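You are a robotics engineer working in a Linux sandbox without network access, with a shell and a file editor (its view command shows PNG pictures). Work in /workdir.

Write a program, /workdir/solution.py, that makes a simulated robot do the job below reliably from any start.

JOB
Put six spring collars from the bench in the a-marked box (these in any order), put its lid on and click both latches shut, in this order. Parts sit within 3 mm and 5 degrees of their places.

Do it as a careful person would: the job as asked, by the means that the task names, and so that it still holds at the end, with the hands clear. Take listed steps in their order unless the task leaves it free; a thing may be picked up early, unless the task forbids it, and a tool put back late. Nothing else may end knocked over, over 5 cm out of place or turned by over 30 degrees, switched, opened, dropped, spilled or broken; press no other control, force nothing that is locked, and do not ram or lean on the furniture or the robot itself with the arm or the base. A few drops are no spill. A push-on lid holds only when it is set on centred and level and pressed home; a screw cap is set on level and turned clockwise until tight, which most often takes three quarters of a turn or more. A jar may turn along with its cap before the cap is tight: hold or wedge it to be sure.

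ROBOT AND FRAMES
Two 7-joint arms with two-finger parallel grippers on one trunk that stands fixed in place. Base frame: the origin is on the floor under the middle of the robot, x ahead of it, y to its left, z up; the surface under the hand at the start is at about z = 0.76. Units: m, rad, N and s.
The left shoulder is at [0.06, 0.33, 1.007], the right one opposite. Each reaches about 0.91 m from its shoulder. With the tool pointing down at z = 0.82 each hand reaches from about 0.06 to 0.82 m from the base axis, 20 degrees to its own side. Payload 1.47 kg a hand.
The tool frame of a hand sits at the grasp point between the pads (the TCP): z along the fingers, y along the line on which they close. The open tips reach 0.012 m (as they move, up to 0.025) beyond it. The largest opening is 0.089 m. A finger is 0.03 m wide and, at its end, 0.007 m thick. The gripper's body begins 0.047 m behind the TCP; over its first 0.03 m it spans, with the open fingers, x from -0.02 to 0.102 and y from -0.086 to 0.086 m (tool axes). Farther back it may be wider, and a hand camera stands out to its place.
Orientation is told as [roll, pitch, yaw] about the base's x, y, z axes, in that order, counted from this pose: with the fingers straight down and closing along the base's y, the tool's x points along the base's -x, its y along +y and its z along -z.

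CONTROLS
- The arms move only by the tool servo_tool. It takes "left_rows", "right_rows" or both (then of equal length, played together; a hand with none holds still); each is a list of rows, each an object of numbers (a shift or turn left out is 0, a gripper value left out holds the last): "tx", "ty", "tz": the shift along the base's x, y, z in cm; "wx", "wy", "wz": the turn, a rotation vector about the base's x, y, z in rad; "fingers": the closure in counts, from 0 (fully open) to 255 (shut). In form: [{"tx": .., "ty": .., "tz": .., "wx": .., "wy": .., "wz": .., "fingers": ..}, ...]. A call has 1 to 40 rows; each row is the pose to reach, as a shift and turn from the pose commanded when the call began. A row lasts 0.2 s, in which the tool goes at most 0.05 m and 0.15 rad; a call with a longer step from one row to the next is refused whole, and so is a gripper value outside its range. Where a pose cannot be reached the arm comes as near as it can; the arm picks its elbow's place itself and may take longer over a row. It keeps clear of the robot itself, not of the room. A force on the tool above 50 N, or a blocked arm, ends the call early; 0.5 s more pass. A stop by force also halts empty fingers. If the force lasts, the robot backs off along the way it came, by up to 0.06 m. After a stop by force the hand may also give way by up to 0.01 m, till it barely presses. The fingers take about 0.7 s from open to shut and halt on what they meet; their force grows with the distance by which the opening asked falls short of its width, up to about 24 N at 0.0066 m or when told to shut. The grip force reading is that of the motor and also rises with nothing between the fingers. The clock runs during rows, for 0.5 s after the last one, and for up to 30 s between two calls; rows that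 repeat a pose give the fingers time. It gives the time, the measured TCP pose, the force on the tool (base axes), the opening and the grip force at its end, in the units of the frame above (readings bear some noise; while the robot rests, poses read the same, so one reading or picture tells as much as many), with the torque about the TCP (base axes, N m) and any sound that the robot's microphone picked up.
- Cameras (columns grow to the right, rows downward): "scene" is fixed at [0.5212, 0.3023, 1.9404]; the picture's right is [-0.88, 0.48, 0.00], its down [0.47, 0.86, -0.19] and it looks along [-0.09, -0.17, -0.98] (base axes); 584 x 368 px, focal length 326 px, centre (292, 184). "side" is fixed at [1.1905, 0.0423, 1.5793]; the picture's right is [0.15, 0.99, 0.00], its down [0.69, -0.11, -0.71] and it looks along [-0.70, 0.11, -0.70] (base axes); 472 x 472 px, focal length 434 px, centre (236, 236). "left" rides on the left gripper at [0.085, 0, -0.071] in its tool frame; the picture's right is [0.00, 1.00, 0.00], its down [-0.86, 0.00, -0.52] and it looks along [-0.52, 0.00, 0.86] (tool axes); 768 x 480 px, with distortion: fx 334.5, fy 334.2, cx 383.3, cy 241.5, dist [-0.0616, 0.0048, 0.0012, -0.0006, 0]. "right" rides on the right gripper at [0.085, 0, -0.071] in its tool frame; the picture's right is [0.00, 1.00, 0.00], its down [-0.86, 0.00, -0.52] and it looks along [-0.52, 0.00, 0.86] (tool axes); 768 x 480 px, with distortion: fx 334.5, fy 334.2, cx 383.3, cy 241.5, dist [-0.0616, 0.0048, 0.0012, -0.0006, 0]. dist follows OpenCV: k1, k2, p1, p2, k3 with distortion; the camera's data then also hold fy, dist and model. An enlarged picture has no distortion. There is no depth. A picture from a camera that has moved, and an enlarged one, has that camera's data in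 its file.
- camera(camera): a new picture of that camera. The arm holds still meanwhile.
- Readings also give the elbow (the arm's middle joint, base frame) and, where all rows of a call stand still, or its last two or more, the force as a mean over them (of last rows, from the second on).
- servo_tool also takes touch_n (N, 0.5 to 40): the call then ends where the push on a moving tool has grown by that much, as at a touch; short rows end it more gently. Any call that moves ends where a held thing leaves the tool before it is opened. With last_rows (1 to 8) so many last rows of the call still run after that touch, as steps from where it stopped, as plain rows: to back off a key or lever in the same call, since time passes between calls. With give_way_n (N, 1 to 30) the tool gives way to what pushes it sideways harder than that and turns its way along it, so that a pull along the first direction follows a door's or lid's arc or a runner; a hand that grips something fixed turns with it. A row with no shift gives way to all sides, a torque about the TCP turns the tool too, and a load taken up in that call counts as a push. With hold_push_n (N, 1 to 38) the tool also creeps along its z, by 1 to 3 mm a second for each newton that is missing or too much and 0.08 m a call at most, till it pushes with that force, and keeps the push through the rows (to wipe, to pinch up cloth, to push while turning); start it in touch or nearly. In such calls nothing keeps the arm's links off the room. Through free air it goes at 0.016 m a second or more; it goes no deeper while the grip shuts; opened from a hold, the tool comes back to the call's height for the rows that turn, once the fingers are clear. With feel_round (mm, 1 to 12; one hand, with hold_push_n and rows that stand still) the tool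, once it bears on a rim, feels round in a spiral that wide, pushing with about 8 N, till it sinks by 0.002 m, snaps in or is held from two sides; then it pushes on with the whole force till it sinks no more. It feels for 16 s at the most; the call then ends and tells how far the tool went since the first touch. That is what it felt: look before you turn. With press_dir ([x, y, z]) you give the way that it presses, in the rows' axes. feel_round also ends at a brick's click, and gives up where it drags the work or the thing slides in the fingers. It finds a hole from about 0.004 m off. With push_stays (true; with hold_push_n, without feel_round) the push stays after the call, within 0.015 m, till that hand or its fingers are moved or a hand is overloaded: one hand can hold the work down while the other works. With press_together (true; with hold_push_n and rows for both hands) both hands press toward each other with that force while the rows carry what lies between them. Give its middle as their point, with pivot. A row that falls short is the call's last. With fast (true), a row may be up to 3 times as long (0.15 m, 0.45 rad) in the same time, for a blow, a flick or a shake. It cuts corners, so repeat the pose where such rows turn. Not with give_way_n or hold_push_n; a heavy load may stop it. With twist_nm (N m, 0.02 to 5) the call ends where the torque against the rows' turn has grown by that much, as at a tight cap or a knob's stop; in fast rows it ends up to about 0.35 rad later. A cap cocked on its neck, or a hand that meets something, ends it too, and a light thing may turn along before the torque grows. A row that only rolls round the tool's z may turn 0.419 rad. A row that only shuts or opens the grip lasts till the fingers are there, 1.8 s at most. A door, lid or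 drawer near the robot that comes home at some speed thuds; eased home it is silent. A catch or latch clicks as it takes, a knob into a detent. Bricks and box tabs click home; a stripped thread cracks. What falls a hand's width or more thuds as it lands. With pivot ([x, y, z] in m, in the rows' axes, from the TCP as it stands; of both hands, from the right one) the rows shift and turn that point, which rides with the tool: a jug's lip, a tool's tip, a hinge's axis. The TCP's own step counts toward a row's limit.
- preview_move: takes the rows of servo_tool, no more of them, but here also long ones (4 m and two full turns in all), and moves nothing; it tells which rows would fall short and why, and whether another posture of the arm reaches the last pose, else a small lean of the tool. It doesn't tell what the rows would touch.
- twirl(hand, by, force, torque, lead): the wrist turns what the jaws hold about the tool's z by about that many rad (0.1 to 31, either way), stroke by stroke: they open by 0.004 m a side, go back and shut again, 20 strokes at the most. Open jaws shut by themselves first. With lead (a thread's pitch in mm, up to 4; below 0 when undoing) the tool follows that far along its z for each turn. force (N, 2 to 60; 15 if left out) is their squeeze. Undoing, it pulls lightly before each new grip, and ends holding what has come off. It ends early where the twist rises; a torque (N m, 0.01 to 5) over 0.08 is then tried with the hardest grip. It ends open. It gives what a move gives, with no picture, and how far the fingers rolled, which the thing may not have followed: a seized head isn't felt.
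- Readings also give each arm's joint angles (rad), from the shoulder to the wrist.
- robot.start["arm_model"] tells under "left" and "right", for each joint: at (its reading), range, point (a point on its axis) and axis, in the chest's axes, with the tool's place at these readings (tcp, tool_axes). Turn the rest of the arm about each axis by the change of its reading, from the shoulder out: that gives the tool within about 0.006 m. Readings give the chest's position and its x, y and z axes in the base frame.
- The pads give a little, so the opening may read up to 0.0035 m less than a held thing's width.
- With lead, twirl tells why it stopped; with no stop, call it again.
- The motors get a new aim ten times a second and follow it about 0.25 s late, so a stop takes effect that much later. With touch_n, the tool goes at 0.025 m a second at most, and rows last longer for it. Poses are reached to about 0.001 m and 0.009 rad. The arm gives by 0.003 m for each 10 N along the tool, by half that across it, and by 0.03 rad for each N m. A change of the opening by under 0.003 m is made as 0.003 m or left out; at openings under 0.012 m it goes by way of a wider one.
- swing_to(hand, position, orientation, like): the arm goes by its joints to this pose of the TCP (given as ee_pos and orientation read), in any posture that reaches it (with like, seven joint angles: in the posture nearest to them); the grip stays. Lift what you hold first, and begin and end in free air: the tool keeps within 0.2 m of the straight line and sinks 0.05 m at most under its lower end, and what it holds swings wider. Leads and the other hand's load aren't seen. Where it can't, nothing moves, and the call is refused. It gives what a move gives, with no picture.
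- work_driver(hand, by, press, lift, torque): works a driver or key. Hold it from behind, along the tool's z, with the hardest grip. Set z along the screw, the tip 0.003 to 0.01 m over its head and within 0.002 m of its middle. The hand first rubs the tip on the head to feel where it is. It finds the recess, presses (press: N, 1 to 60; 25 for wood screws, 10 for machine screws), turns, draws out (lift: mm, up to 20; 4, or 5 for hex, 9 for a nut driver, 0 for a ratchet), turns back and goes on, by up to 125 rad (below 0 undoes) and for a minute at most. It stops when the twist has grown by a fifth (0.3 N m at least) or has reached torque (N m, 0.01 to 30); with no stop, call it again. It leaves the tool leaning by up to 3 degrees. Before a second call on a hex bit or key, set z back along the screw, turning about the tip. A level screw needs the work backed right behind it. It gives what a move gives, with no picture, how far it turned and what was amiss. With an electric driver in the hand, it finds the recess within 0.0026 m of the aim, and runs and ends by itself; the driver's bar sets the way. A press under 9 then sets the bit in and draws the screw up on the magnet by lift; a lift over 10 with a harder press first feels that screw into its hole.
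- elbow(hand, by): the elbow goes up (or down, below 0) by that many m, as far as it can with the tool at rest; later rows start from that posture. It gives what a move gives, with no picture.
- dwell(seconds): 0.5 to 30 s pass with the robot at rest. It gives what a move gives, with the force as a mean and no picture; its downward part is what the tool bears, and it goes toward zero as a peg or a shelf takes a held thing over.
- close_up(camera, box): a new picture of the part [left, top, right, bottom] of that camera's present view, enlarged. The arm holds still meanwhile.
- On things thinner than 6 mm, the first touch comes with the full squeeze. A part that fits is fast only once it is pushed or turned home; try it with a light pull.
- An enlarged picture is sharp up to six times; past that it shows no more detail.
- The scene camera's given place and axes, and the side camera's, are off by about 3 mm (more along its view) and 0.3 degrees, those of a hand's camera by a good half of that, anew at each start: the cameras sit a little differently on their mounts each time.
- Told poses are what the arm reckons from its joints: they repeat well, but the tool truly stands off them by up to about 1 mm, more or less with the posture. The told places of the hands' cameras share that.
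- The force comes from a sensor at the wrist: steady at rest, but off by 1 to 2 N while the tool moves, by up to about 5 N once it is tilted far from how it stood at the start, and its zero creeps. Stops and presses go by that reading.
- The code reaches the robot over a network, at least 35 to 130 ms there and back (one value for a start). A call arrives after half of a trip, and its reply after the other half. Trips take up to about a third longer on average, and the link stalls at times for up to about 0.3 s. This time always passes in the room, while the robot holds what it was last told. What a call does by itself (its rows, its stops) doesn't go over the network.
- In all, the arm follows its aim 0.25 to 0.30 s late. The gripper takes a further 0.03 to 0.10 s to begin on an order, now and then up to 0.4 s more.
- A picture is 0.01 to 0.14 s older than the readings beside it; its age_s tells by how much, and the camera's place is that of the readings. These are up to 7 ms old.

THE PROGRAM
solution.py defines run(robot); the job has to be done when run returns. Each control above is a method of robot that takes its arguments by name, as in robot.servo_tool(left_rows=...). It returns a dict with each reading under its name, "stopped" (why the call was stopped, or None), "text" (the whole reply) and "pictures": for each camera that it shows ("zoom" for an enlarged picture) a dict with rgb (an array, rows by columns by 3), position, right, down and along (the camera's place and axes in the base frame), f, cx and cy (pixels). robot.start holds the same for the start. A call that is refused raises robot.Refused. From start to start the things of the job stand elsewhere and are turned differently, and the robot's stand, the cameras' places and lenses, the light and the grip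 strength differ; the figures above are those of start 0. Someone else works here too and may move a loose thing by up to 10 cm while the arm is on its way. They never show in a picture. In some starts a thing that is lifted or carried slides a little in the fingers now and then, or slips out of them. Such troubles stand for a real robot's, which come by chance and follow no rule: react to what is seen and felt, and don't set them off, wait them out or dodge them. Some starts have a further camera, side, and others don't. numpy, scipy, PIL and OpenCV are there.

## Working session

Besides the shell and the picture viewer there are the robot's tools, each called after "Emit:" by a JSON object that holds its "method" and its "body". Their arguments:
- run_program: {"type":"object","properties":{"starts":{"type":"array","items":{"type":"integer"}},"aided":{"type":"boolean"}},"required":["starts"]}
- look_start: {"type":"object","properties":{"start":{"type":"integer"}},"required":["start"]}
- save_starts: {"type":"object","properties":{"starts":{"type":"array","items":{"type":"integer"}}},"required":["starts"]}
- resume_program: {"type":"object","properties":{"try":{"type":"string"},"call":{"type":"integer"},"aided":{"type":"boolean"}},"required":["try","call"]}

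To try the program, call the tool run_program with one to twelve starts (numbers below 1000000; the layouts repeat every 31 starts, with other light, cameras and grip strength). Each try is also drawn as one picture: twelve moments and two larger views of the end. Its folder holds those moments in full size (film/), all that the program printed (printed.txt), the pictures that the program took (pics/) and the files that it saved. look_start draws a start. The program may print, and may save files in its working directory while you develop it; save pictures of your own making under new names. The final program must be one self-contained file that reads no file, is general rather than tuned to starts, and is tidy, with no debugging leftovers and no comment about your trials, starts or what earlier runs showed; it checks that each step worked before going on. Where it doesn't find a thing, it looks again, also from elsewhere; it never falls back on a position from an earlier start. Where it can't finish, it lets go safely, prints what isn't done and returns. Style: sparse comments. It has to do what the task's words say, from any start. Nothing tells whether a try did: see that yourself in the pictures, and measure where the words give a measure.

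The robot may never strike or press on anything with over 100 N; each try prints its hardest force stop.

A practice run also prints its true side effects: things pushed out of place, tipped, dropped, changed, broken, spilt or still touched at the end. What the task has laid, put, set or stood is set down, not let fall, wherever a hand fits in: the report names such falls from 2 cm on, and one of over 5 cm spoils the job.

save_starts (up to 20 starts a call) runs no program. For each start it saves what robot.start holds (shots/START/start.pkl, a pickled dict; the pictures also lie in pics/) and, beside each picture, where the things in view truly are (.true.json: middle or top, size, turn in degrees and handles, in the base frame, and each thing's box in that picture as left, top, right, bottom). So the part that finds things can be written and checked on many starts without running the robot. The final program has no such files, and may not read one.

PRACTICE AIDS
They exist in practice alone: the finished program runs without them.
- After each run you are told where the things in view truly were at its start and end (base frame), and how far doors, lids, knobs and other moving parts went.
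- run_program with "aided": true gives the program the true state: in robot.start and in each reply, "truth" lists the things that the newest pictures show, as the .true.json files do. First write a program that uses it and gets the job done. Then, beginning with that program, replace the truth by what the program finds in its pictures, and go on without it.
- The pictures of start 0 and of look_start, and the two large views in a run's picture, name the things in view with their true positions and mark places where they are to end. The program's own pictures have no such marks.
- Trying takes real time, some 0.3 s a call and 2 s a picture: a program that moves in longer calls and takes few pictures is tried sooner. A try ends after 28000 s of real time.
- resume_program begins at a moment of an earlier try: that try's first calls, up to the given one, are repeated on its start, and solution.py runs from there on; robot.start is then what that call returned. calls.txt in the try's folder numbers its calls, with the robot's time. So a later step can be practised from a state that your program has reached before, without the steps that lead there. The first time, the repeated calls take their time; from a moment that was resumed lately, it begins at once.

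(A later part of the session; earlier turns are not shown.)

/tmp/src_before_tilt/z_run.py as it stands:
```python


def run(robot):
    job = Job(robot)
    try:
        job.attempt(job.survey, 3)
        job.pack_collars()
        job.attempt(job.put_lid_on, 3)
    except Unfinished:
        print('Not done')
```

```bash
cd /workdir && cat src/h_lid.py src/i_latch.py src/z_run.py
```

```text
    # -------- lid

    def search_fallen_lid(self, arm):
        """Looks for the lid on top of the box, or leaning against it."""
        box = self.room.box
        side = bearing((arm.pose.p if self.lid_home is None else self.lid_home.at) - box.at)
        pic = self.look_down(arm, box.at + 0.1 * unit(side), 1.27)
        rests = [Thing(box.at + 0.17 * UP, 0, 0), Thing(box.at + 0.28 * unit(side), 0, 0)]
        for swing, tilt in itertools.product(deg([0, 35, -35, 70, -70]), deg([45, 25, 62])):
            out = unit(side + swing)
            rests.append(Thing(box.at + 0.17 * out + 0.125 * np.sin(tilt) * UP, 0, 0, np.cross(UP, out) * tilt))
        fits = []
        for rest in rests:
            fits.append(self.vetted_lid(arm, pic, find_outline(pic, LID, rest, (0.1, 0.1), free=True)))
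            if fits[-1].score > 0.85:
                break
        return best(fits) if best(fits).score > 0.6 else None

    def strap_poses(self, lid):
        return [Pose(lid.at + LID.top * UP + OVER_STRAP * axes(lid)[:, 2], axes(lid) @ attitude(heading))
                for heading in (0, np.pi)]

    def seated_lid(self):
        return self.room.box._replace(at=self.room.box.at + (LID_SEAT - BENCH) * UP)

    def lid_plan(self, arm, lid, goal):
        """The hand's poses on the strap where the lid lies and at its goal, with the least roll of the wrist."""
        pairs = [pair for pair in zip(self.strap_poses(lid), self.strap_poses(alike(goal, lid)))
                 if arm.reaches(pair[0], 0.002)]
        if not pairs:
            raise Hitch('the lid is out of reach')
        return min(pairs, key=lambda pair: max(abs(arm.posture(pose)[1]) for pose in pair))

    def pick_lid(self, arm, lid, strap, home):
        """Pinches the strap in its finger wells; the first pinch centres it, so that the second goes deep."""
        back = -strap.R[:, 2]
        self.go(arm, arm.pulled_in(shifted(strap, 0.04 * back), 0.002), STRAP_GAP)
        for aside in (0, 0.002, -0.002):
            aim = shifted(strap, aside * strap.R[:, 1])
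            arm.follow([shifted(aim, 0.012 * back)] * 2, STRAP_GAP)
            if not arm.touch(shifted(aim, -0.008 * back), 2, 0.0015):
                break
            for _ in range(2):
                arm.grip(STRAP_GAP)
                arm.press(10)
                arm.grip(0)
                if not 0.0255 < arm.gap < 0.029:
                    break
            else:
                edge = to_world(lid._replace(at=lid.at + LID.top * UP), LID.points[::3] - 0.026 * UP)
                arm.load = Load('lid', in_tool(strap, edge), 0.018, home)
                return
            arm.move(shifted(arm.pose, 0.012 * back))
        raise Hitch('the fingers did not close on the strap')

    def carry_lid(self, arm, seat):
        """Straight up, round, and across without a pause: the thin strap gives little hold."""
        start, over = arm.pose, at_height(seat, 1.0)
        away = unit(bearing(start.p - self.room.box.at))
        raised = at_height(start, over.p[2])
        if start.p[2] < RIM:
            for _ in range(8):
                if self.room.box_distance(at_height(raised, 0.95).p + arm.load.points @ start.R.T).min() < 0.01:
                    raised = shifted(raised, 0.01 * away)
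        way = [at_height(raised, start.p[2] + 0.02), raised, raised, Pose(raised.p, seat.R), over]
        poses = [pose for a, b in zip([start] + way, way) for pose in between(a, b, 0.045)]
        arm.follow([arm.pulled_in(pose, 0.002) for pose in poses] + [over])

    def put_lid_on(self):
        arm = self.left
        self.use(arm)
        lid = self.lid = self.measure(arm, LID, self.lid, both_ways=True)
        leaning, on_bench = np.linalg.norm(lid.tilt) > deg(12), lid.at[2] < 0.03
        if on_bench and not leaning:
            self.lid_home = Thing(flat(lid.at), lid.yaw, 1)
            self.measure_box(arm, both_ways=True)
        strap, home = self.lid_plan(arm, lid, self.lid_home)
        if not leaning:
            strap, seat = self.lid_plan(arm, lid, self.seated_lid())
            home = min(self.strap_poses(self.lid_home), key=lambda pose: abs(arm.posture(pose)[1]))
        self.lid = None
        self.pick_lid(arm, lid, strap, home)
        if leaning:
            arm.move(shifted(arm.pose, -0.06 * strap.R[:, 2]))
            raise Hitch('the lid has to lie flat first')
        self.carry_lid(arm, seat)
        felt = arm.touch(shifted(seat, -0.008 * UP), 3, 0.003)
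        first = arm.pose.p[2]
        if felt:
            arm.press(10)
        print('lid level %.1f %.1f' % (1000 * (first - seat.p[2]), 1000 * (arm.pose.p - seat.p)[2]))
        if not felt or abs(arm.pose.p[2] - seat.p[2] + PRESSED_IN) > 0.003:
            raise Hitch('the lid did not drop into its seat')
        arm.load = None
        arm.grip(0.033)
        self.room.box_top = LID_SEAT + LID_HEIGHT
        self.rise(arm)
        lid = self.lid = self.measure(arm, LID, self.seated_lid())
        if np.linalg.norm(flat(lid.at - self.room.box.at)) > 0.008 or not lies_seated(lid):
            raise Hitch('the lid does not lie level on the box')
        self.lid_on = True

    # -------- latches

    def latch(self, end):
        """The middle of a latch's hinge, with x pointing away from the box."""
        frame = self.room.box._replace(yaw=self.room.box.yaw + np.pi * end)
        return frame._replace(at=to_world(frame, [HINGE_OUT, 0, HINGE_Z]))

    def measure_covered_box(self, arm):
        self.use(arm)
        lid = self.measure(arm, LID, self.seated_lid(), both_ways=True)
        if not lies_seated(lid):
            raise Hitch('the lid does not lie level on the box')
        self.room.box = alike(Thing(flat(lid.at), lid.yaw, 1), self.room.box)

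    def confirm_covered_box(self, arm):
        def shows_it(pic):
            fit = fit_outline(pic, LID, self.seated_lid(), share=0.3)
            return fit.score > 0.4 and apart(fit, self.seated_lid()) < 0.013
        if not (shows_it(arm.picture()) or any(map(shows_it, self.fixed_pictures()))):
            raise Hitch('the box is not where it should be')

    def flick_at(self, latch, side, lean):
        """The shut fingertips' upper edge swings the flap out by its end, then goes behind it and lays it on the lid."""
        R = attitude(latch.yaw + np.pi + side, lean)
        edge = R @ [0.015, 0.007 * np.clip(4 * side, -1, 1), tip_reach(0)]
        along = np.clip(side, -1, 1) * (FLAP_HALF - 0.01)

        def edge_at(out, up):
            return Pose(to_world(latch, [out, along, up]) - edge, R)

        def arc(radius, *angles):
            return [edge_at(radius * np.sin(a), -radius * np.cos(a)) for a in deg(np.linspace(*angles))]
        under = edge_at(0.006, -0.034)
        back = shifted(under, 0.006 * unit(latch.yaw) - 0.06 * R[:, 2])
        above = at_height(shifted(back, 0.006 * unit(latch.yaw)), under.p[2] + 0.09)
        swing = [edge_at(0.005, -0.029), edge_at(0.005, -0.025), *arc(FLAP_END, 25, 120, 10)]
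        regrip = [*arc(FLAP_END + 0.01, 115, 48, 5), edge_at(0.012, -0.019)]
        push = [edge_at(0.012, -0.015), *arc(FLAP_BACK, 55, 172, 9)]
        return Flick(above, between(above, back, 0.02) + between(back, under, 0.015), swing, regrip, push,
                     [edge_at(0.015, 0.03), edge_at(0.025, 0.06)])

    def flick_plans(self, arm, latch, spare=0.008):
        options = itertools.product(deg([0, 15, -15, 30, -30, 45, -45, 55, -55, 63, -63]), deg([60, 67, 53, 75]))
        for side, lean in sorted(options, key=lambda option: abs(option[0]) + 8 * abs(option[1] - deg(60))):
            flick = self.flick_at(latch, side, lean)
            poses = [flick.above, *flick.way_in, *flick.swing[1::2], *flick.regrip, *flick.push[:5], *flick.way_out]
            if all(arm.reaches(pose, spare) and arm.spare(pose) < 0.3 for pose in poses):
                points = np.vstack([pose.p + SHUT_HAND @ pose.R.T for pose in poses])
                if (self.room.box_distance(points, flaps=False).min() > 0.004 and self.room.block_distance(points).min() > 0.02
                        and self.room.link_clearance(arm, poses) > 0.02):
                    yield flick

    def pinch_plans(self, arm, latch):
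        """One finger in the lid's groove and the other outside the flap, as upright as the reach allows."""
        for lean in deg([0, 8, -8, 16, -16, 24, -24]):
            aim = flat(to_world(latch, [-0.007, 0, 0])) + (GROOVE + 0.015 * abs(np.sin(lean))) * UP
            poses = [Pose(aim - tip_reach(PINCH_GAP) * R[:, 2], R) for R in (attitude(latch.yaw + s, lean) for s in deg([90, -90]))]
            for pose in sorted(poses, key=lambda pose: abs(arm.posture(pose)[1])):
                if arm.reaches(shifted(pose, 0.015 * UP), 0.005):
                    yield pose

    def pinching_arm(self, end):
        plans = [(arm, next(self.pinch_plans(arm, self.latch(end)), None)) for arm in (self.left, self.right)]
        costs = {arm: 1 + pose.R[2, 2] + 0.005 * (arm is not self.working) for arm, pose in plans if pose is not None}
        return min(costs, key=costs.get, default=None)

    def flick(self, end):
        """Swings the flap up; False if neither hand gets at it."""
        for arm in (self.left, self.right):
            if any(self.flick_plans(arm, self.latch(end))):
                self.measure_covered_box(arm)
                for flick in self.flick_plans(arm, self.latch(end)):
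                    way = self.way(arm, flick.above, 0, then=flick.way_in + flick.swing[::3] + flick.regrip)
                    if way is not None:
                        print('flick', arm.side, end, np.degrees(wrap(heading_and_lean(flick.above.R)[0] - self.latch(end).yaw - np.pi)).round(), np.degrees(np.arccos(-flick.above.R[2, 2])).round())
                        arm.follow(way, 0)
                        self.confirm_covered_box(arm)
                        arm.follow(flick.way_in + flick.way_in[-1:])
                        arm.clicked = False
                        for stroke in (flick.swing, flick.regrip, flick.push):
                            arm.follow(stroke, touch_n=10)
                        self.latched[end] |= arm.clicked
                        arm.follow(flick.way_out)
                        return True
        return False

    def pinch(self, arm, end, pose):
        self.go(arm, arm.pulled_in(shifted(pose, 0.035 * UP), 0.002), PINCH_GAP)
        self.confirm_covered_box(arm)
        arm.follow([shifted(pose, 0.015 * UP)] * 2)
        felt = arm.touch(shifted(pose, -0.005 * UP), 3)
        if not felt or arm.pose.p[2] > pose.p[2] + 0.006:
            raise Hitch('the fingers did not find the groove in the lid')
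        arm.clicked = False
        arm.press(10)
        arm.grip(0)
        self.latched[end] |= arm.clicked
        print('pinch', arm.side, 'gap', arm.gap, 'climb', round(1000 * (arm.pose.p[2] - pose.p[2]), 1), arm.clicked)

    def unpinch(self, arm):
        arm.grip(max(arm.gap, 0.026) + 0.008)
        self.rise(arm)

    def turn_box(self, end):
        """Turns and draws the box, by the least that lets a hand get at this latch."""
        box, home = self.room.box, self.box_home
        nearer = unit(bearing(self.left.shoulder - home.at))
        options = itertools.product(deg([0, 10, -10, 18, -18, 26, -26, 35, -35]), (0, 0.02, 0.04))
        for spin, pull in sorted(options, key=lambda option: abs(option[0]) + 8 * option[1]):
            goal = self.room.box = Thing(home.at + pull * nearer, home.yaw + spin, 1)
            helps = (self.pinching_arm(end) is not None and not np.allclose([*goal.at, goal.yaw], [*box.at, box.yaw], atol=0.012)
                     and any(any(self.flick_plans(arm, self.latch(end), 0.015)) for arm in (self.left, self.right)))
            self.room.box = box
            if helps:
                print('turn box', np.degrees(spin).round(), pull)
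                return self.drag_box(1 - end, goal._replace(yaw=goal.yaw + np.sign(spin) * deg(7)))
        raise Hitch('a latch is out of reach')

    def drag_box(self, end, goal):
        arm = self.pinching_arm(end) or self.left
        self.measure_covered_box(arm)
        box = self.room.box

        def carried(pose, share):
            spin = turn(UP * share * (goal.yaw - box.yaw))
            return Pose(box.at + share * (goal.at - box.at) + spin @ (pose.p - box.at), spin @ pose.R)
        pose = next((pose for pose in self.pinch_plans(arm, self.latch(end)) if arm.reaches(carried(pose, 1))), None)
        if pose is None:
            raise Hitch('the box is out of reach')
        self.pinch(arm, end, pose)
        arm.follow([carried(arm.pose, share) for share in np.linspace(0.1, 1, 10)], touch_n=25)
        self.room.box = goal
        self.unpinch(arm)

    def shut_latch(self, end):
        if self.pinching_arm(end) is None or not self.flick(end):
            self.turn_box(end)
            if not self.flick(end):
                raise Hitch('no hand gets at the latch')
        if self.latched[end]:
            return
        arm = self.pinching_arm(end) or self.left
        self.measure_covered_box(arm)
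        pose = next(self.pinch_plans(arm, self.latch(end)), None)
        if pose is None:
            raise Hitch('the latch is out of reach')
        self.pinch(arm, end, pose)
        self.unpinch(arm)
        if not self.latched[end]:
            raise Hitch('the latch did not click')

    def shut_latches(self):
        self.box_home = self.room.box
        for end in sorted((0, 1), key=lambda end: self.latch(end).at[0]):
            self.attempt(lambda: self.shut_latch(end), 4)
        if apart(self.room.box, self.box_home) > 0.025 or abs(self.room.box.yaw - self.box_home.yaw) > deg(15):
            self.attempt(lambda: self.drag_box(1 - end, self.box_home), 2)

    # -------- the end

    def clear_hands(self):
        try:
            self.attempt(lambda: self.park(self.working or self.left), 3)
        except Unfinished:
            print('A hand could not be parked.')

    def report(self):
        missing = [f'{self.wanted()} of the collars are not in the box'] * (self.wanted() > 0)
        missing += ['the lid is not on'] * (not self.lid_on)
        missing += [f'{self.latched.count(False)} of the latches did not click shut'] * (not all(self.latched))
        print('Not done: ' + '; '.join(missing) + '.' if missing else 'Done.')


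def run(robot):
    job = Job(robot)
    with suppress(Unfinished):
        job.attempt(job.survey, 3)
        job.pack_collars()
        job.attempt(job.put_lid_on, 10)
        job.shut_latches()
    job.clear_hands()
    job.report()
```

```bash
cd /workdir && cat src/a_head.py src/d_arm.py src/e_room.py src/f_job.py
```

```text
"""Packs six spring collars into the box, puts its lid on and clicks both latches shut."""
import itertools
from collections import namedtuple
from contextlib import suppress

import cv2
import numpy as np
from scipy import ndimage
from scipy.spatial import cKDTree
from scipy.spatial.transform import Rotation

BENCH = 0.76
RIM = 0.937
LID_HEIGHT = 0.016
LID_SEAT = 0.925
HINGE_OUT, HINGE_Z = 0.138, 0.922
RING, RING_TOP = 0.027, 0.782
COUNT = 6

UP = np.array([0.0, 0.0, 1.0])
deg = np.radians

Thing = namedtuple('Thing', 'at yaw score tilt', defaults=[np.zeros(3)])
Pose = namedtuple('Pose', 'p R')


def wrap(angle, period=2 * np.pi):
    return (angle + period / 2) % period - period / 2


def unit(angle):
    return np.array([np.cos(angle), np.sin(angle), 0.0])


def bearing(v):
    return np.arctan2(v[1], v[0])


def flat(v):
    return np.array([v[0], v[1], 0.0])


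def turn(rotvec):
    return Rotation.from_rotvec(rotvec).as_matrix()


def axes(thing):
    return turn(thing.tilt) @ turn(UP * thing.yaw)


def to_world(thing, local):
    return thing.at + np.asarray(local, float) @ axes(thing).T


def to_local(thing, points):
    return (np.asarray(points, float) - thing.at) @ axes(thing)


def yaw_and_tilt(R):
    axis = np.cross(UP, R[:, 2])
    tilt = axis / max(np.linalg.norm(axis), 1e-9) * np.arctan2(np.linalg.norm(axis), R[2, 2])
    return bearing(turn(-tilt) @ R[:, 0]), tilt


def apart(a, b):
    return np.linalg.norm(a.at - b.at)


def coincide(a, b, within):
    return apart(a, b) < within and abs(wrap(a.yaw - b.yaw, np.pi)) < within / 0.2


def alike(thing, old):
    """The same oblong, told with the yaw nearest to the one it had."""
    return thing if old is None else thing._replace(yaw=old.yaw + wrap(thing.yaw - old.yaw, np.pi))


def best(things):
    return max(things, key=lambda thing: thing.score)




# ---------------------------------------------------------------- arms

DOWN = np.diag([-1.0, 1.0, -1.0])
OPEN = 0.0888
CAMERA, CAMERA_TILT = np.array([0.085, 0.0, -0.071]), deg(31)
UPPER_ARM, FOREARM, WRIST_OFFSET, WRIST_BACK = 0.2977, 0.3512, 0.076, 0.247
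ROLL_LIMIT = 2.98


class Hitch(Exception):
    """A step went wrong in a way that another look may put right."""


class Slipped(Hitch):
    pass


Load = namedtuple('Load', 'name points least_gap home')


def attitude(heading, lean=0.0, toward=None):
    """Tool axes with the camera's side facing `heading` and the fingers leaning `toward` a bearing."""
    toward = heading if toward is None else toward
    return turn(np.cross(unit(toward), UP) * lean) @ turn(UP * (heading - np.pi)) @ DOWN


def heading_and_lean(R):
    return yaw_and_tilt(R * [1, -1, -1])


def shifted(pose, by):
    return Pose(pose.p + by, pose.R)


def at_height(pose, z):
    return Pose(flat(pose.p) + z * UP, pose.R)


def between(a, b, step=0.04, long_way=False):
    """Evenly spaced poses from just after a up to b."""
    (heading_a, lean_a), (heading_b, lean_b) = heading_and_lean(a.R), heading_and_lean(b.R)
    swing = wrap(heading_b - heading_a)
    swing -= long_way * np.copysign(2 * np.pi, swing)
    n = max(np.linalg.norm(b.p - a.p) / step, np.hypot(swing, np.linalg.norm(lean_b - lean_a)) / 0.135, 1)
    return [Pose(a.p + (b.p - a.p) * k, turn(lean_a + (lean_b - lean_a) * k) @ attitude(heading_a + swing * k))
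            for k in np.linspace(0, 1, int(np.ceil(n - 1e-6)) + 1)[1:]]


def closure(gap):
    return int(np.clip(round((OPEN - gap) / 0.00035), 0, 255)) if gap else 255


def tip_reach(gap):
    return np.interp(gap, [0, 0.031, 0.045, 0.06, 0.075, OPEN], [0.0242, 0.0246, 0.0233, 0.0212, 0.0172, 0.012])


def hand_pieces(gap, grown=0.0, step=0.015):
    """Point clouds of the hand's convex pieces in tool axes, fingers first."""
    tip, pad = tip_reach(gap), gap / 2
    knuckle = (-0.036 - 0.3 * gap, -0.012, 0.012, 0.01, 0.051 + 0.42 * gap)
    sections = [
        ((tip, -0.015, 0.015, pad, pad + 0.007), (tip - 0.011, -0.015, 0.015, pad, pad + 0.007)),
        ((tip - 0.011, -0.015, 0.015, pad, pad + 0.013), (tip - 0.042, -0.015, 0.015, pad, pad + 0.013)),
        ((tip - 0.042, -0.012, 0.012, pad, pad + 0.013), knuckle),
        (knuckle, (-0.085, -0.012, 0.012, 0.01, 0.05)),
        ((-0.045, -0.026, 0.026, 0, 0.052), (-0.15, -0.038, 0.038, 0, 0.046)),
        ((-0.082, -0.057, -0.03, 0, 0.018), (-0.118, -0.057, -0.03, 0, 0.018)),
        ((-0.066, 0.075, 0.109, 0, 0.015), (-0.098, 0.075, 0.109, 0, 0.015)),
        ((-0.15, -0.04, 0.04, 0, 0.053), (-0.19, -0.04, 0.04, 0, 0.053))]
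    pieces = []
    for near, far in sections:
        cuts = np.linspace(near, far, 2 + int((near[0] - far[0]) / step)) + grown * np.array([0, -1, 1, -1, 1])
        cuts[0, 0] += grown
        cloud = np.array([(x, y, z) for z, x0, x1, y0, y1 in cuts
                          for x in np.linspace(x0, x1, 1 + round(0.03 / step))
                          for y in np.linspace(y0, y1, 2 + int(0.75 * (y1 - y0) / step))])
        pieces += [cloud, cloud * [1, -1, 1]]
    return pieces


class Arm:
    def __init__(self, robot, readings, side):
        self.robot, self.readings, self.side = robot, readings, side
        self.sign = 1 if side == 'left' else -1
        self.shoulder = np.add(robot.start['chest position'], robot.start['arm_model'][side]['point'][0])
        self.load = None
        self.clicked = False

    def read(self, name):
        return np.array(self.readings[f'{self.side}_{name}'], float)

    @property
    def pose(self):
        return Pose(self.read('ee_pos'), Rotation.from_euler('xyz', self.read('orientation')).as_matrix() @ DOWN)

    @property
    def gap(self):
        return float(self.read('finger_gap'))

    def note(self, reply):
        self.readings.update(reply)
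        self.clicked |= 'heard: click' in reply['text']
        return reply

    def posture(self, pose):
        """Spare reach, wrist roll and elbow for a pose, with the elbow up."""
        z = pose.R[:, 2]
        flange = ahead = pose.p - WRIST_BACK * z - self.shoulder
        spares = []
        for _ in range(3):
            across = ahead - (ahead @ z) * z
            across = across / np.linalg.norm(across)
            wrist = flange - WRIST_OFFSET * across
            far = np.linalg.norm(wrist)
            spares.append(UPPER_ARM + FOREARM - far)
            rise = np.arcsin(wrist[2] / far) - np.arccos(min(1, (FOREARM**2 + far**2 - UPPER_ARM**2) / (2 * FOREARM * far)))
            ahead = np.cos(rise - deg(12.75)) * unit(bearing(wrist)) + np.sin(rise - deg(12.75)) * UP
        elbow = self.shoulder + wrist - FOREARM * (np.cos(rise) * unit(bearing(wrist)) + np.sin(rise) * UP)
        return min(spares), np.arctan2(across @ pose.R[:, 1], across @ pose.R[:, 0]), elbow

    def spare(self, pose):
        return self.posture(pose)[0]

    def reaches(self, pose, spare=0.006):
        reach, roll, _ = self.posture(pose)
        return reach > spare and abs(roll) < ROLL_LIMIT

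    def pulled_in(self, pose, spare=0.006):
        """The pose, moved toward the shoulder as far as it takes to be in reach."""
        for _ in range(6):
            lack = spare - self.spare(pose)
            if lack <= 0:
                break
            pose = shifted(pose, unit(bearing(self.shoulder - pose.p + WRIST_BACK * pose.R[:, 2])) * (lack + 0.0005))
        return pose

    def roll_allows(self, start, poses, present):
        rolls = np.unwrap([self.posture(pose)[1] for pose in [start, *poses]])
        if present:
            joint = self.sign * self.read('joint angles')[6]
            rolls += joint + wrap(rolls[0] - joint) - rolls[0]
        return abs(rolls[-1]) < ROLL_LIMIT + 0.1 and abs(rolls).max() < max(abs(rolls[0]), ROLL_LIMIT) + 0.2

    def rows(self, poses, gap=None):
        here, rows, last = self.pose, [], np.zeros(3)
        for pose in poses:
            spin = Rotation.from_matrix(pose.R @ here.R.T).as_rotvec()
            other_way = spin * (1 - 2 * np.pi / max(np.linalg.norm(spin), 1e-9))
            last = min(spin, other_way, key=lambda v: np.linalg.norm(v - last))
            row = dict(zip(('tx', 'ty', 'tz', 'wx', 'wy', 'wz'), map(float, (*(100 * (pose.p - here.p)), *last))))
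            rows.append(row if gap is None else {**row, 'fingers': closure(gap)})
        return rows

    def servo(self, rows, **options):
        reply = self.note(self.robot.servo_tool(**{f'{self.side}_rows': rows}, **options))
        if self.load is not None and self.gap < self.load.least_gap:
            name, self.load = self.load.name, None
            raise Slipped(f'the {name} slipped from the fingers')
        return reply

    def previews(self, poses):
        keep = np.unique(np.linspace(0, len(poses) - 1, min(len(poses), 30)).round().astype(int))
        reply = self.robot.preview_move(**{f'{self.side}_rows': self.rows([poses[k] for k in keep])})
        return 'fall short' not in reply['text']

    def follow(self, poses, gap=None, **options):
        """Plays the poses; True if all were reached, False if a touch ended it."""
        while poses:
            here, part = self.pose, []
            for pose in poses:
                steps = between(part[-1] if part else here, pose, 0.046)
                if part and (len(part) + len(steps) > 40 or Rotation.from_matrix(pose.R @ here.R.T).magnitude() > 2.6):
                    break
                part, poses = part + steps, poses[1:]
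            reply = self.servo(self.rows(part, gap), **options)
            if not reply['stopped'] and not options and 0.005 < np.linalg.norm(self.pose.p - part[-1].p) < 0.03:
                reply = self.servo(self.rows(between(self.pose, part[-1], 0.01), gap), **options)
            if reply['stopped'] and 'touch_n' in options:
                return False
            if reply['stopped'] or np.linalg.norm(self.pose.p - part[-1].p) > 0.012:
                raise Hitch(f'the {self.side} hand was held up on its way')
        return True

    def move(self, pose, step=0.04, **options):
        return self.follow(between(self.pose, pose, step), **options)

    def touch(self, pose, force, step=0.002):
        """Goes toward the pose; True if it met something on the way."""
        return not self.move(pose, step, touch_n=force)

    def set_down(self, poses, expected):
        """Lowers the load till it bears; a touch well above the expected height is tried again."""
        self.follow(poses, touch_n=2.5)
        for _ in range(4):
            z = self.pose.p[2]
            if z < expected + 0.008 or not self.touch(poses[-1], 3, 0.004) or z - self.pose.p[2] < 0.005:
                break

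    def grip(self, gap):
        self.servo([{'fingers': closure(gap)}])

    def raise_elbow(self):
        sag = self.posture(self.pose)[2][2] - self.read('elbow')[2]
        if sag > 0.03:
            self.note(self.robot.elbow(hand=self.side, by=float(sag)))

    def press(self, force):
        self.servo([{}] * 5, hold_push_n=force)

    def with_fingers(self, pic):
        here = self.pose
        return {**pic, 'fingers': [here.p + piece @ here.R.T for piece in hand_pieces(self.gap, 0.002)[:10]]}

    def picture(self):
        return self.with_fingers(self.note(self.robot.camera(camera=self.side))['pictures'][self.side])


# ---------------------------------------------------------------- keeping clear

COLLAR_BODY = np.vstack([COIL[::3, ::2].reshape(-1, 3), HANDLES[:, ::2].reshape(-1, 3)])
LINK_RADIUS = 0.052


class Room:
    """What is known of the things on the bench, and ways for a hand between them."""

    def __init__(self, blocked):
        self.blocked = cKDTree(blocked[:, :2]) if len(blocked) else None
        self.box, self.box_top = None, RIM
        self.collars = []

    def box_distance(self, points, flaps=True):
        if self.box is None:
            return points[:, 2] - self.box_top
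        x, y, z = (local := to_local(self.box, points)).T
        wall = BOX.outside(local) + np.interp(z, [BENCH, 0.9, 0.915], [0.014, 0.008, -0.004])
        out, low = (0.16, 0.895) if flaps else (0.142, 0.914)
        latch = np.max([abs(x) - out, abs(y) - 0.05, low - z], axis=0)
        return np.maximum(np.minimum(wall, latch), z - self.box_top)

    def block_distance(self, points):
        if self.blocked is None:
            return np.ones(len(points))
        beside = self.blocked.query(points[:, :2], distance_upper_bound=0.12)[0]
        return np.maximum(beside - 0.015, points[:, 2] - 1.07)

    def distance(self, points):
        return np.minimum(self.box_distance(points), self.block_distance(points))

    def collar_distance(self, points, collars):
        low = points[points[:, 2] < RING_TOP + 0.03]
        if not len(low) or not collars:
            return 0.03
        return cKDTree(np.vstack([to_world(collar, COLLAR_BODY) for collar in collars])).query(low)[0].min()

    def link_clearance(self, arm, poses):
        centres = []
        for pose in poses:
            flange, elbow = pose.p - WRIST_BACK * pose.R[:, 2], arm.posture(pose)[2]
            centres += [pose.p - 0.2 * pose.R[:, 2], *np.linspace(flange, elbow, 7)]
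        return self.distance(np.array(centres)).min() - LINK_RADIUS

    def clearance(self, arm, poses, body, floor=RING_TOP):
        points = np.vstack([pose.p + body @ pose.R.T for pose in poses])
        return min(self.distance(points).min(), points[:, 2].min() - floor, self.link_clearance(arm, poses))

    def routes(self, arm, start, goal, body, present=False):
        """Ways from start to goal, lowest first; `body` is the hand with its load, in tool axes."""
        ends = min(self.clearance(arm, [pose], body) for pose in (start, goal))
        margin = min(0.025, ends - 0.25 * abs(ends) - 0.001)
        for z in (None, 0.88, 0.94, 1.0, 1.05, 1.12, 1.18):
            if z is not None and z < min(start.p[2], goal.p[2]) - 0.06:
                continue
            a, b = (pose if z is None else at_height(pose, max(z, pose.p[2])) for pose in (start, goal))
            for long_way in (False, True):
                poses = between(a, b, long_way=long_way)
                if a.p[2] > start.p[2]:
                    poses = between(start, a) + [a] + poses
                if b.p[2] > goal.p[2]:
                    poses = poses + [b] + between(b, goal)
                poses = [arm.pulled_in(pose, min(0.006, arm.spare(goal))) for pose in poses]
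                if arm.roll_allows(start, poses, present) and self.clearance(arm, poses, body) > margin:
                    yield poses


def hand_body(gap, load=None):
    return np.vstack(hand_pieces(gap) + ([] if load is None else [load]))


def in_tool(pose, points):
    return (points - pose.p) @ pose.R


# ---------------------------------------------------------------- the job

WORK_AREA = (np.array([0.6, 0.15, 0.0]), np.array([0.38, 0.62]))
COIL_GAP, COIL_WALL, PACK_LEAN = 0.03, 0.0245, deg(-12)
HOVER, OVER_BOX = 0.048, 0.997
STRAP_GAP, OVER_STRAP, PRESSED_IN = 0.031, 0.0205, 0.003
FLAP_HALF, FLAP_END, FLAP_BACK = 0.043, 0.0197, 0.0145
GROOVE, PINCH_GAP = 0.9348, 0.044
SHUT_HAND = np.vstack(hand_pieces(0, step=0.005)[:8] + hand_pieces(0)[8:])

Grasp = namedtuple('Grasp', 'twist lean side')
Flick = namedtuple('Flick', 'above way_in swing regrip push way_out')


class Unfinished(Exception):
    pass


def lies_seated(lid):
    return abs(BENCH + lid.at[2] - LID_SEAT) < 0.008 and np.linalg.norm(lid.tilt) < deg(1.5)


def coil_pose(collar, grasp):
    """The hand on a coil's wall, one finger inside; `twist` is its heading from the collar's handles."""
    R = attitude(collar.yaw + grasp.twist, grasp.lean)
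    tip_z = BENCH + 0.004 + 0.015 * abs(np.sin(grasp.lean))
    aim = collar.at + grasp.side * COIL_WALL * R[:, 1] + 0.78 * UP
    return Pose(aim + R[:, 2] * ((tip_z - aim[2]) / R[2, 2] - 0.0245), R)


class Job:
    def __init__(self, robot):
        self.robot, readings = robot, dict(robot.start)
        self.left, self.right = (Arm(robot, readings, side) for side in ('left', 'right'))
        self.fixed_cameras = [name for name in ('scene', 'side') if name in robot.start['pictures']]
        pics = {name: dict(pic) for name, pic in robot.start['pictures'].items()}
        for arm in (self.left, self.right):
            pics[arm.side] = arm.with_fingers(pics[arm.side])
        self.first_pics = list(pics.values())
        self.room = Room(blocked_ground(self.first_pics))
        self.lid = self.lid_home = self.box_home = None
        self.box_tints = {}
        self.working = None
        self.stacks, self.stack_tops = [0, 0], [0.003, 0.003]
        self.lost_over_box = self.fallen_in = 0
        self.lid_on, self.latched = False, [False, False]
        self.must_search = False
        self.places, self.failed = [], []

    # -------- getting about

    def way(self, arm, goal, gap=None, then=()):
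        """Poses that lead to the goal, and from which the arm can go on through `then`; None if there are none."""
        body = hand_body(arm.gap if gap is None else gap, None if arm.load is None else arm.load.points)
        arm.raise_elbow()
        routes = itertools.islice(self.room.routes(arm, arm.pose, goal, body, present=True), 3 if then else None)
        return next((poses + [goal] for poses in routes if arm.previews([*poses, *then])), None)

    def go(self, arm, goal, gap=None):
        poses = self.way(arm, goal, gap)
        if poses is None:
            raise Hitch(f'no clear way for the {arm.side} hand')
        if gap is not None and arm.gap > gap + 0.02:
            arm.grip(gap)
        arm.follow(poses, gap)

    def park(self, arm):
        place = np.array([0.3, 0.56 * arm.sign, 1.15])
        if np.linalg.norm(arm.pose.p - place) > 0.02:
            outward = bearing(place - arm.shoulder)
            roll = np.clip(arm.posture(arm.pose)[1], -2.0, 2.0)
            self.go(arm, Pose(place, attitude(outward + roll)))

    def use(self, arm):
        if self.working is not arm:
            self.park(self.right if arm is self.left else self.left)
            self.working = arm

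    def rise(self, arm):
        """Draws the hand straight up, clear of whatever it is near."""
        here = arm.pose
        over_box = self.room.box is not None and BOX.outside(to_local(self.room.box, here.p)) < 0.0
        z = OVER_BOX if over_box else 0.845
        if here.p[2] < z - 0.005:
            arm.follow([arm.pulled_in(pose, 0.002) for pose in between(here, at_height(here, z), 0.015)])

    def let_go(self, arm):
        """Sets down whatever the hand holds, where it came from if there is a way."""
        if arm.load is not None:
            spot = arm.load.home
            try:
                self.rise(arm)
                self.go(arm, arm.pulled_in(at_height(spot, max(arm.pose.p[2], spot.p[2] + HOVER))))
                box = self.room.box = alike(self.best_outline(self.fixed_pictures(), BOX) or self.room.box, self.room.box)
                while self.room.box_distance(at_height(spot, 0.92).p + arm.load.points @ spot.R.T).min() < 0.015:
                    spot = shifted(spot, 0.01 * unit(bearing(spot.p - box.at)))
                self.go(arm, shifted(spot, HOVER * UP))
            except Slipped:
                raise
            except Hitch:
                pass
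            arm.set_down(between(arm.pose, at_height(arm.pose, spot.p[2] - 0.006), 0.004), spot.p[2])
            arm.load = None
            arm.grip(arm.gap + 0.01)
        self.rise(arm)

    def attempt(self, step, tries):
        """Runs a step; after a hitch frees the hand and runs it anew."""
        for _ in range(tries):
            try:
                if self.working is not None:
                    self.let_go(self.working)
                return step()
            except (Hitch, self.robot.Refused) as hitch:
                print(f'{hitch}; trying again')
        raise Unfinished

    # -------- looking

    def fixed_pictures(self):
        return [dict(self.robot.camera(camera=name)['pictures'][name]) for name in self.fixed_cameras]

    def view_pose(self, arm, at, z, heading):
        R = attitude(heading, CAMERA_TILT)
        return Pose(at + z * UP - R @ CAMERA, R)

    def look_down(self, arm, at, z, headings=None):
        """A picture from straight above a place, or from as near as the arm gets."""
        outward = bearing(at - arm.shoulder)
        if headings is None:
            roll = arm.posture(arm.pose)[1]
            headings = outward + np.array(sorted(deg(np.arange(-135, 136, 15)), key=lambda a: abs(a - roll)))
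        body = hand_body(arm.gap, None if arm.load is None else arm.load.points)
        poses = [self.view_pose(arm, at, z + rise, heading) for rise in (0, 0.04, 0.08) for heading in headings]
        poses += [arm.pulled_in(self.view_pose(arm, at, max(z, low), heading), 0.02)
                  for low in (1.1, 1.2) for heading in (headings[0], outward)]
        for pose in poses:
            if arm.reaches(pose) and self.room.clearance(arm, [pose], body) > 0.02:
                self.go(arm, pose)
                return arm.picture()
        raise Hitch('no place to look from')

    def best_outline(self, pics, shape):
        found = best([find_outline(pic, shape, Thing(WORK_AREA[0], 0, 0), WORK_AREA[1]) for pic in pics])
        return found if found.score > 0.6 else None

    def search_outline(self, arm, shape):
        found = self.best_outline(self.fixed_pictures(), shape)
        if found is None and shape is LID:
            found = self.search_fallen_lid(arm)
        for y in (0.25, 0.55, -0.05):
            if found is None:
                found = self.best_outline([self.look_down(arm, np.array([0.55, y, 0]), 1.28)], shape)
        return found

    def vetted_lid(self, arm, pic, fit):
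        return fit if blueness(pic, LID, fit) > self.box_tints.get(arm, -1) + 0.08 else fit._replace(score=0.0)

    def measure(self, arm, shape, guess, both_ways=False):
        """The pose of the box or lid from right above; opposite headings cancel the camera's own error."""
        free = shape is LID
        for _ in range(4):
            guess = guess or self.search_outline(arm, shape)
            if guess is None:
                break
            z = shape.top + guess.at[2] + 0.21 + 0.1 * np.linalg.norm(guess.tilt)
            outward, first = bearing(guess.at - arm.shoulder), np.copysign(np.pi / 2, arm.posture(arm.pose)[1])
            fits = []
            for headings in ([outward + first], [outward - first]) if both_ways else (None,):
                pic = self.look_down(arm, flat(guess.at), z, headings)
                fit = fit_outline(pic, shape, guess, free=free)
                if fit.score < 0.8:
                    fit = best([fit, find_outline(pic, shape, guess, (0.12, 0.12), free)])
                if shape is LID:
                    fit = self.vetted_lid(arm, pic, fit)
                elif fit.score >= 0.65:
                    self.box_tints.setdefault(arm, blueness(pic, BOX, fit))
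                if fit.score < 0.65 or apart(fit, guess) > 0.025 or (fits and apart(fit, fits[0]) > 0.012):
                    guess = fit if fit.score > 0.55 else None
                    break
                fits.append(alike(fit, guess))
            else:
                return Thing(*(np.mean(values, axis=0) for values in zip(*fits)))
        raise Hitch(f'the {shape.name} was not found')

    def measure_box(self, arm, both_ways=False):
        self.room.box = alike(self.measure(arm, BOX, self.room.box, both_ways), self.room.box)

    def notice_collars(self, pic, centre, half, res=0.001):
        seen = [collar for collar in find_collars(pic, centre, half, res)
                if self.room.distance(collar.at[None] + RING_TOP * UP)[0] > 0.015]
        self.room.collars = seen + [old for old in self.room.collars if all(apart(old, new) > 0.045 for new in seen)]
        return seen

    def wanted(self):
        return COUNT - sum(self.stacks) - self.fallen_in

    def search_collars(self):
        """Looks over the bench until all the missing collars are known, or there is nowhere else to look."""
        self.room.collars, self.must_search = [], False
        for pic in self.fixed_pictures():
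            self.notice_collars(pic, *WORK_AREA)
        first = self.working or self.left
        spots = [(self.left, 0.48, -0.02), (self.right, 0.55, -0.18), (self.right, 0.72, -0.05),
                 (self.left, 0.72, 0.2), (self.left, 0.4, 0.25), (self.left, 0.6, 0.5)]
        for arm, x, y in sorted(spots[:2], key=lambda spot: spot[0] is not first) + spots[2:]:
            if len(self.room.collars) >= self.wanted():
                break
            self.use(arm)
            self.notice_collars(self.look_down(arm, np.array([x, y, 0]), 1.17), (x, y), (0.3, 0.3))
        self.fallen_in = int(np.clip(COUNT - sum(self.stacks) - len(self.room.collars), 0, self.lost_over_box))

    def survey(self):
        self.room.box = self.best_outline(self.first_pics, BOX)
        self.lid = self.best_outline(self.first_pics, LID)
        for pic in sorted(self.first_pics, key=lambda pic: 'fingers' in pic):
            self.notice_collars(pic, *WORK_AREA)
        self.use(self.left)
        self.measure_box(self.left)
        self.must_search = len(self.room.collars) < COUNT
```

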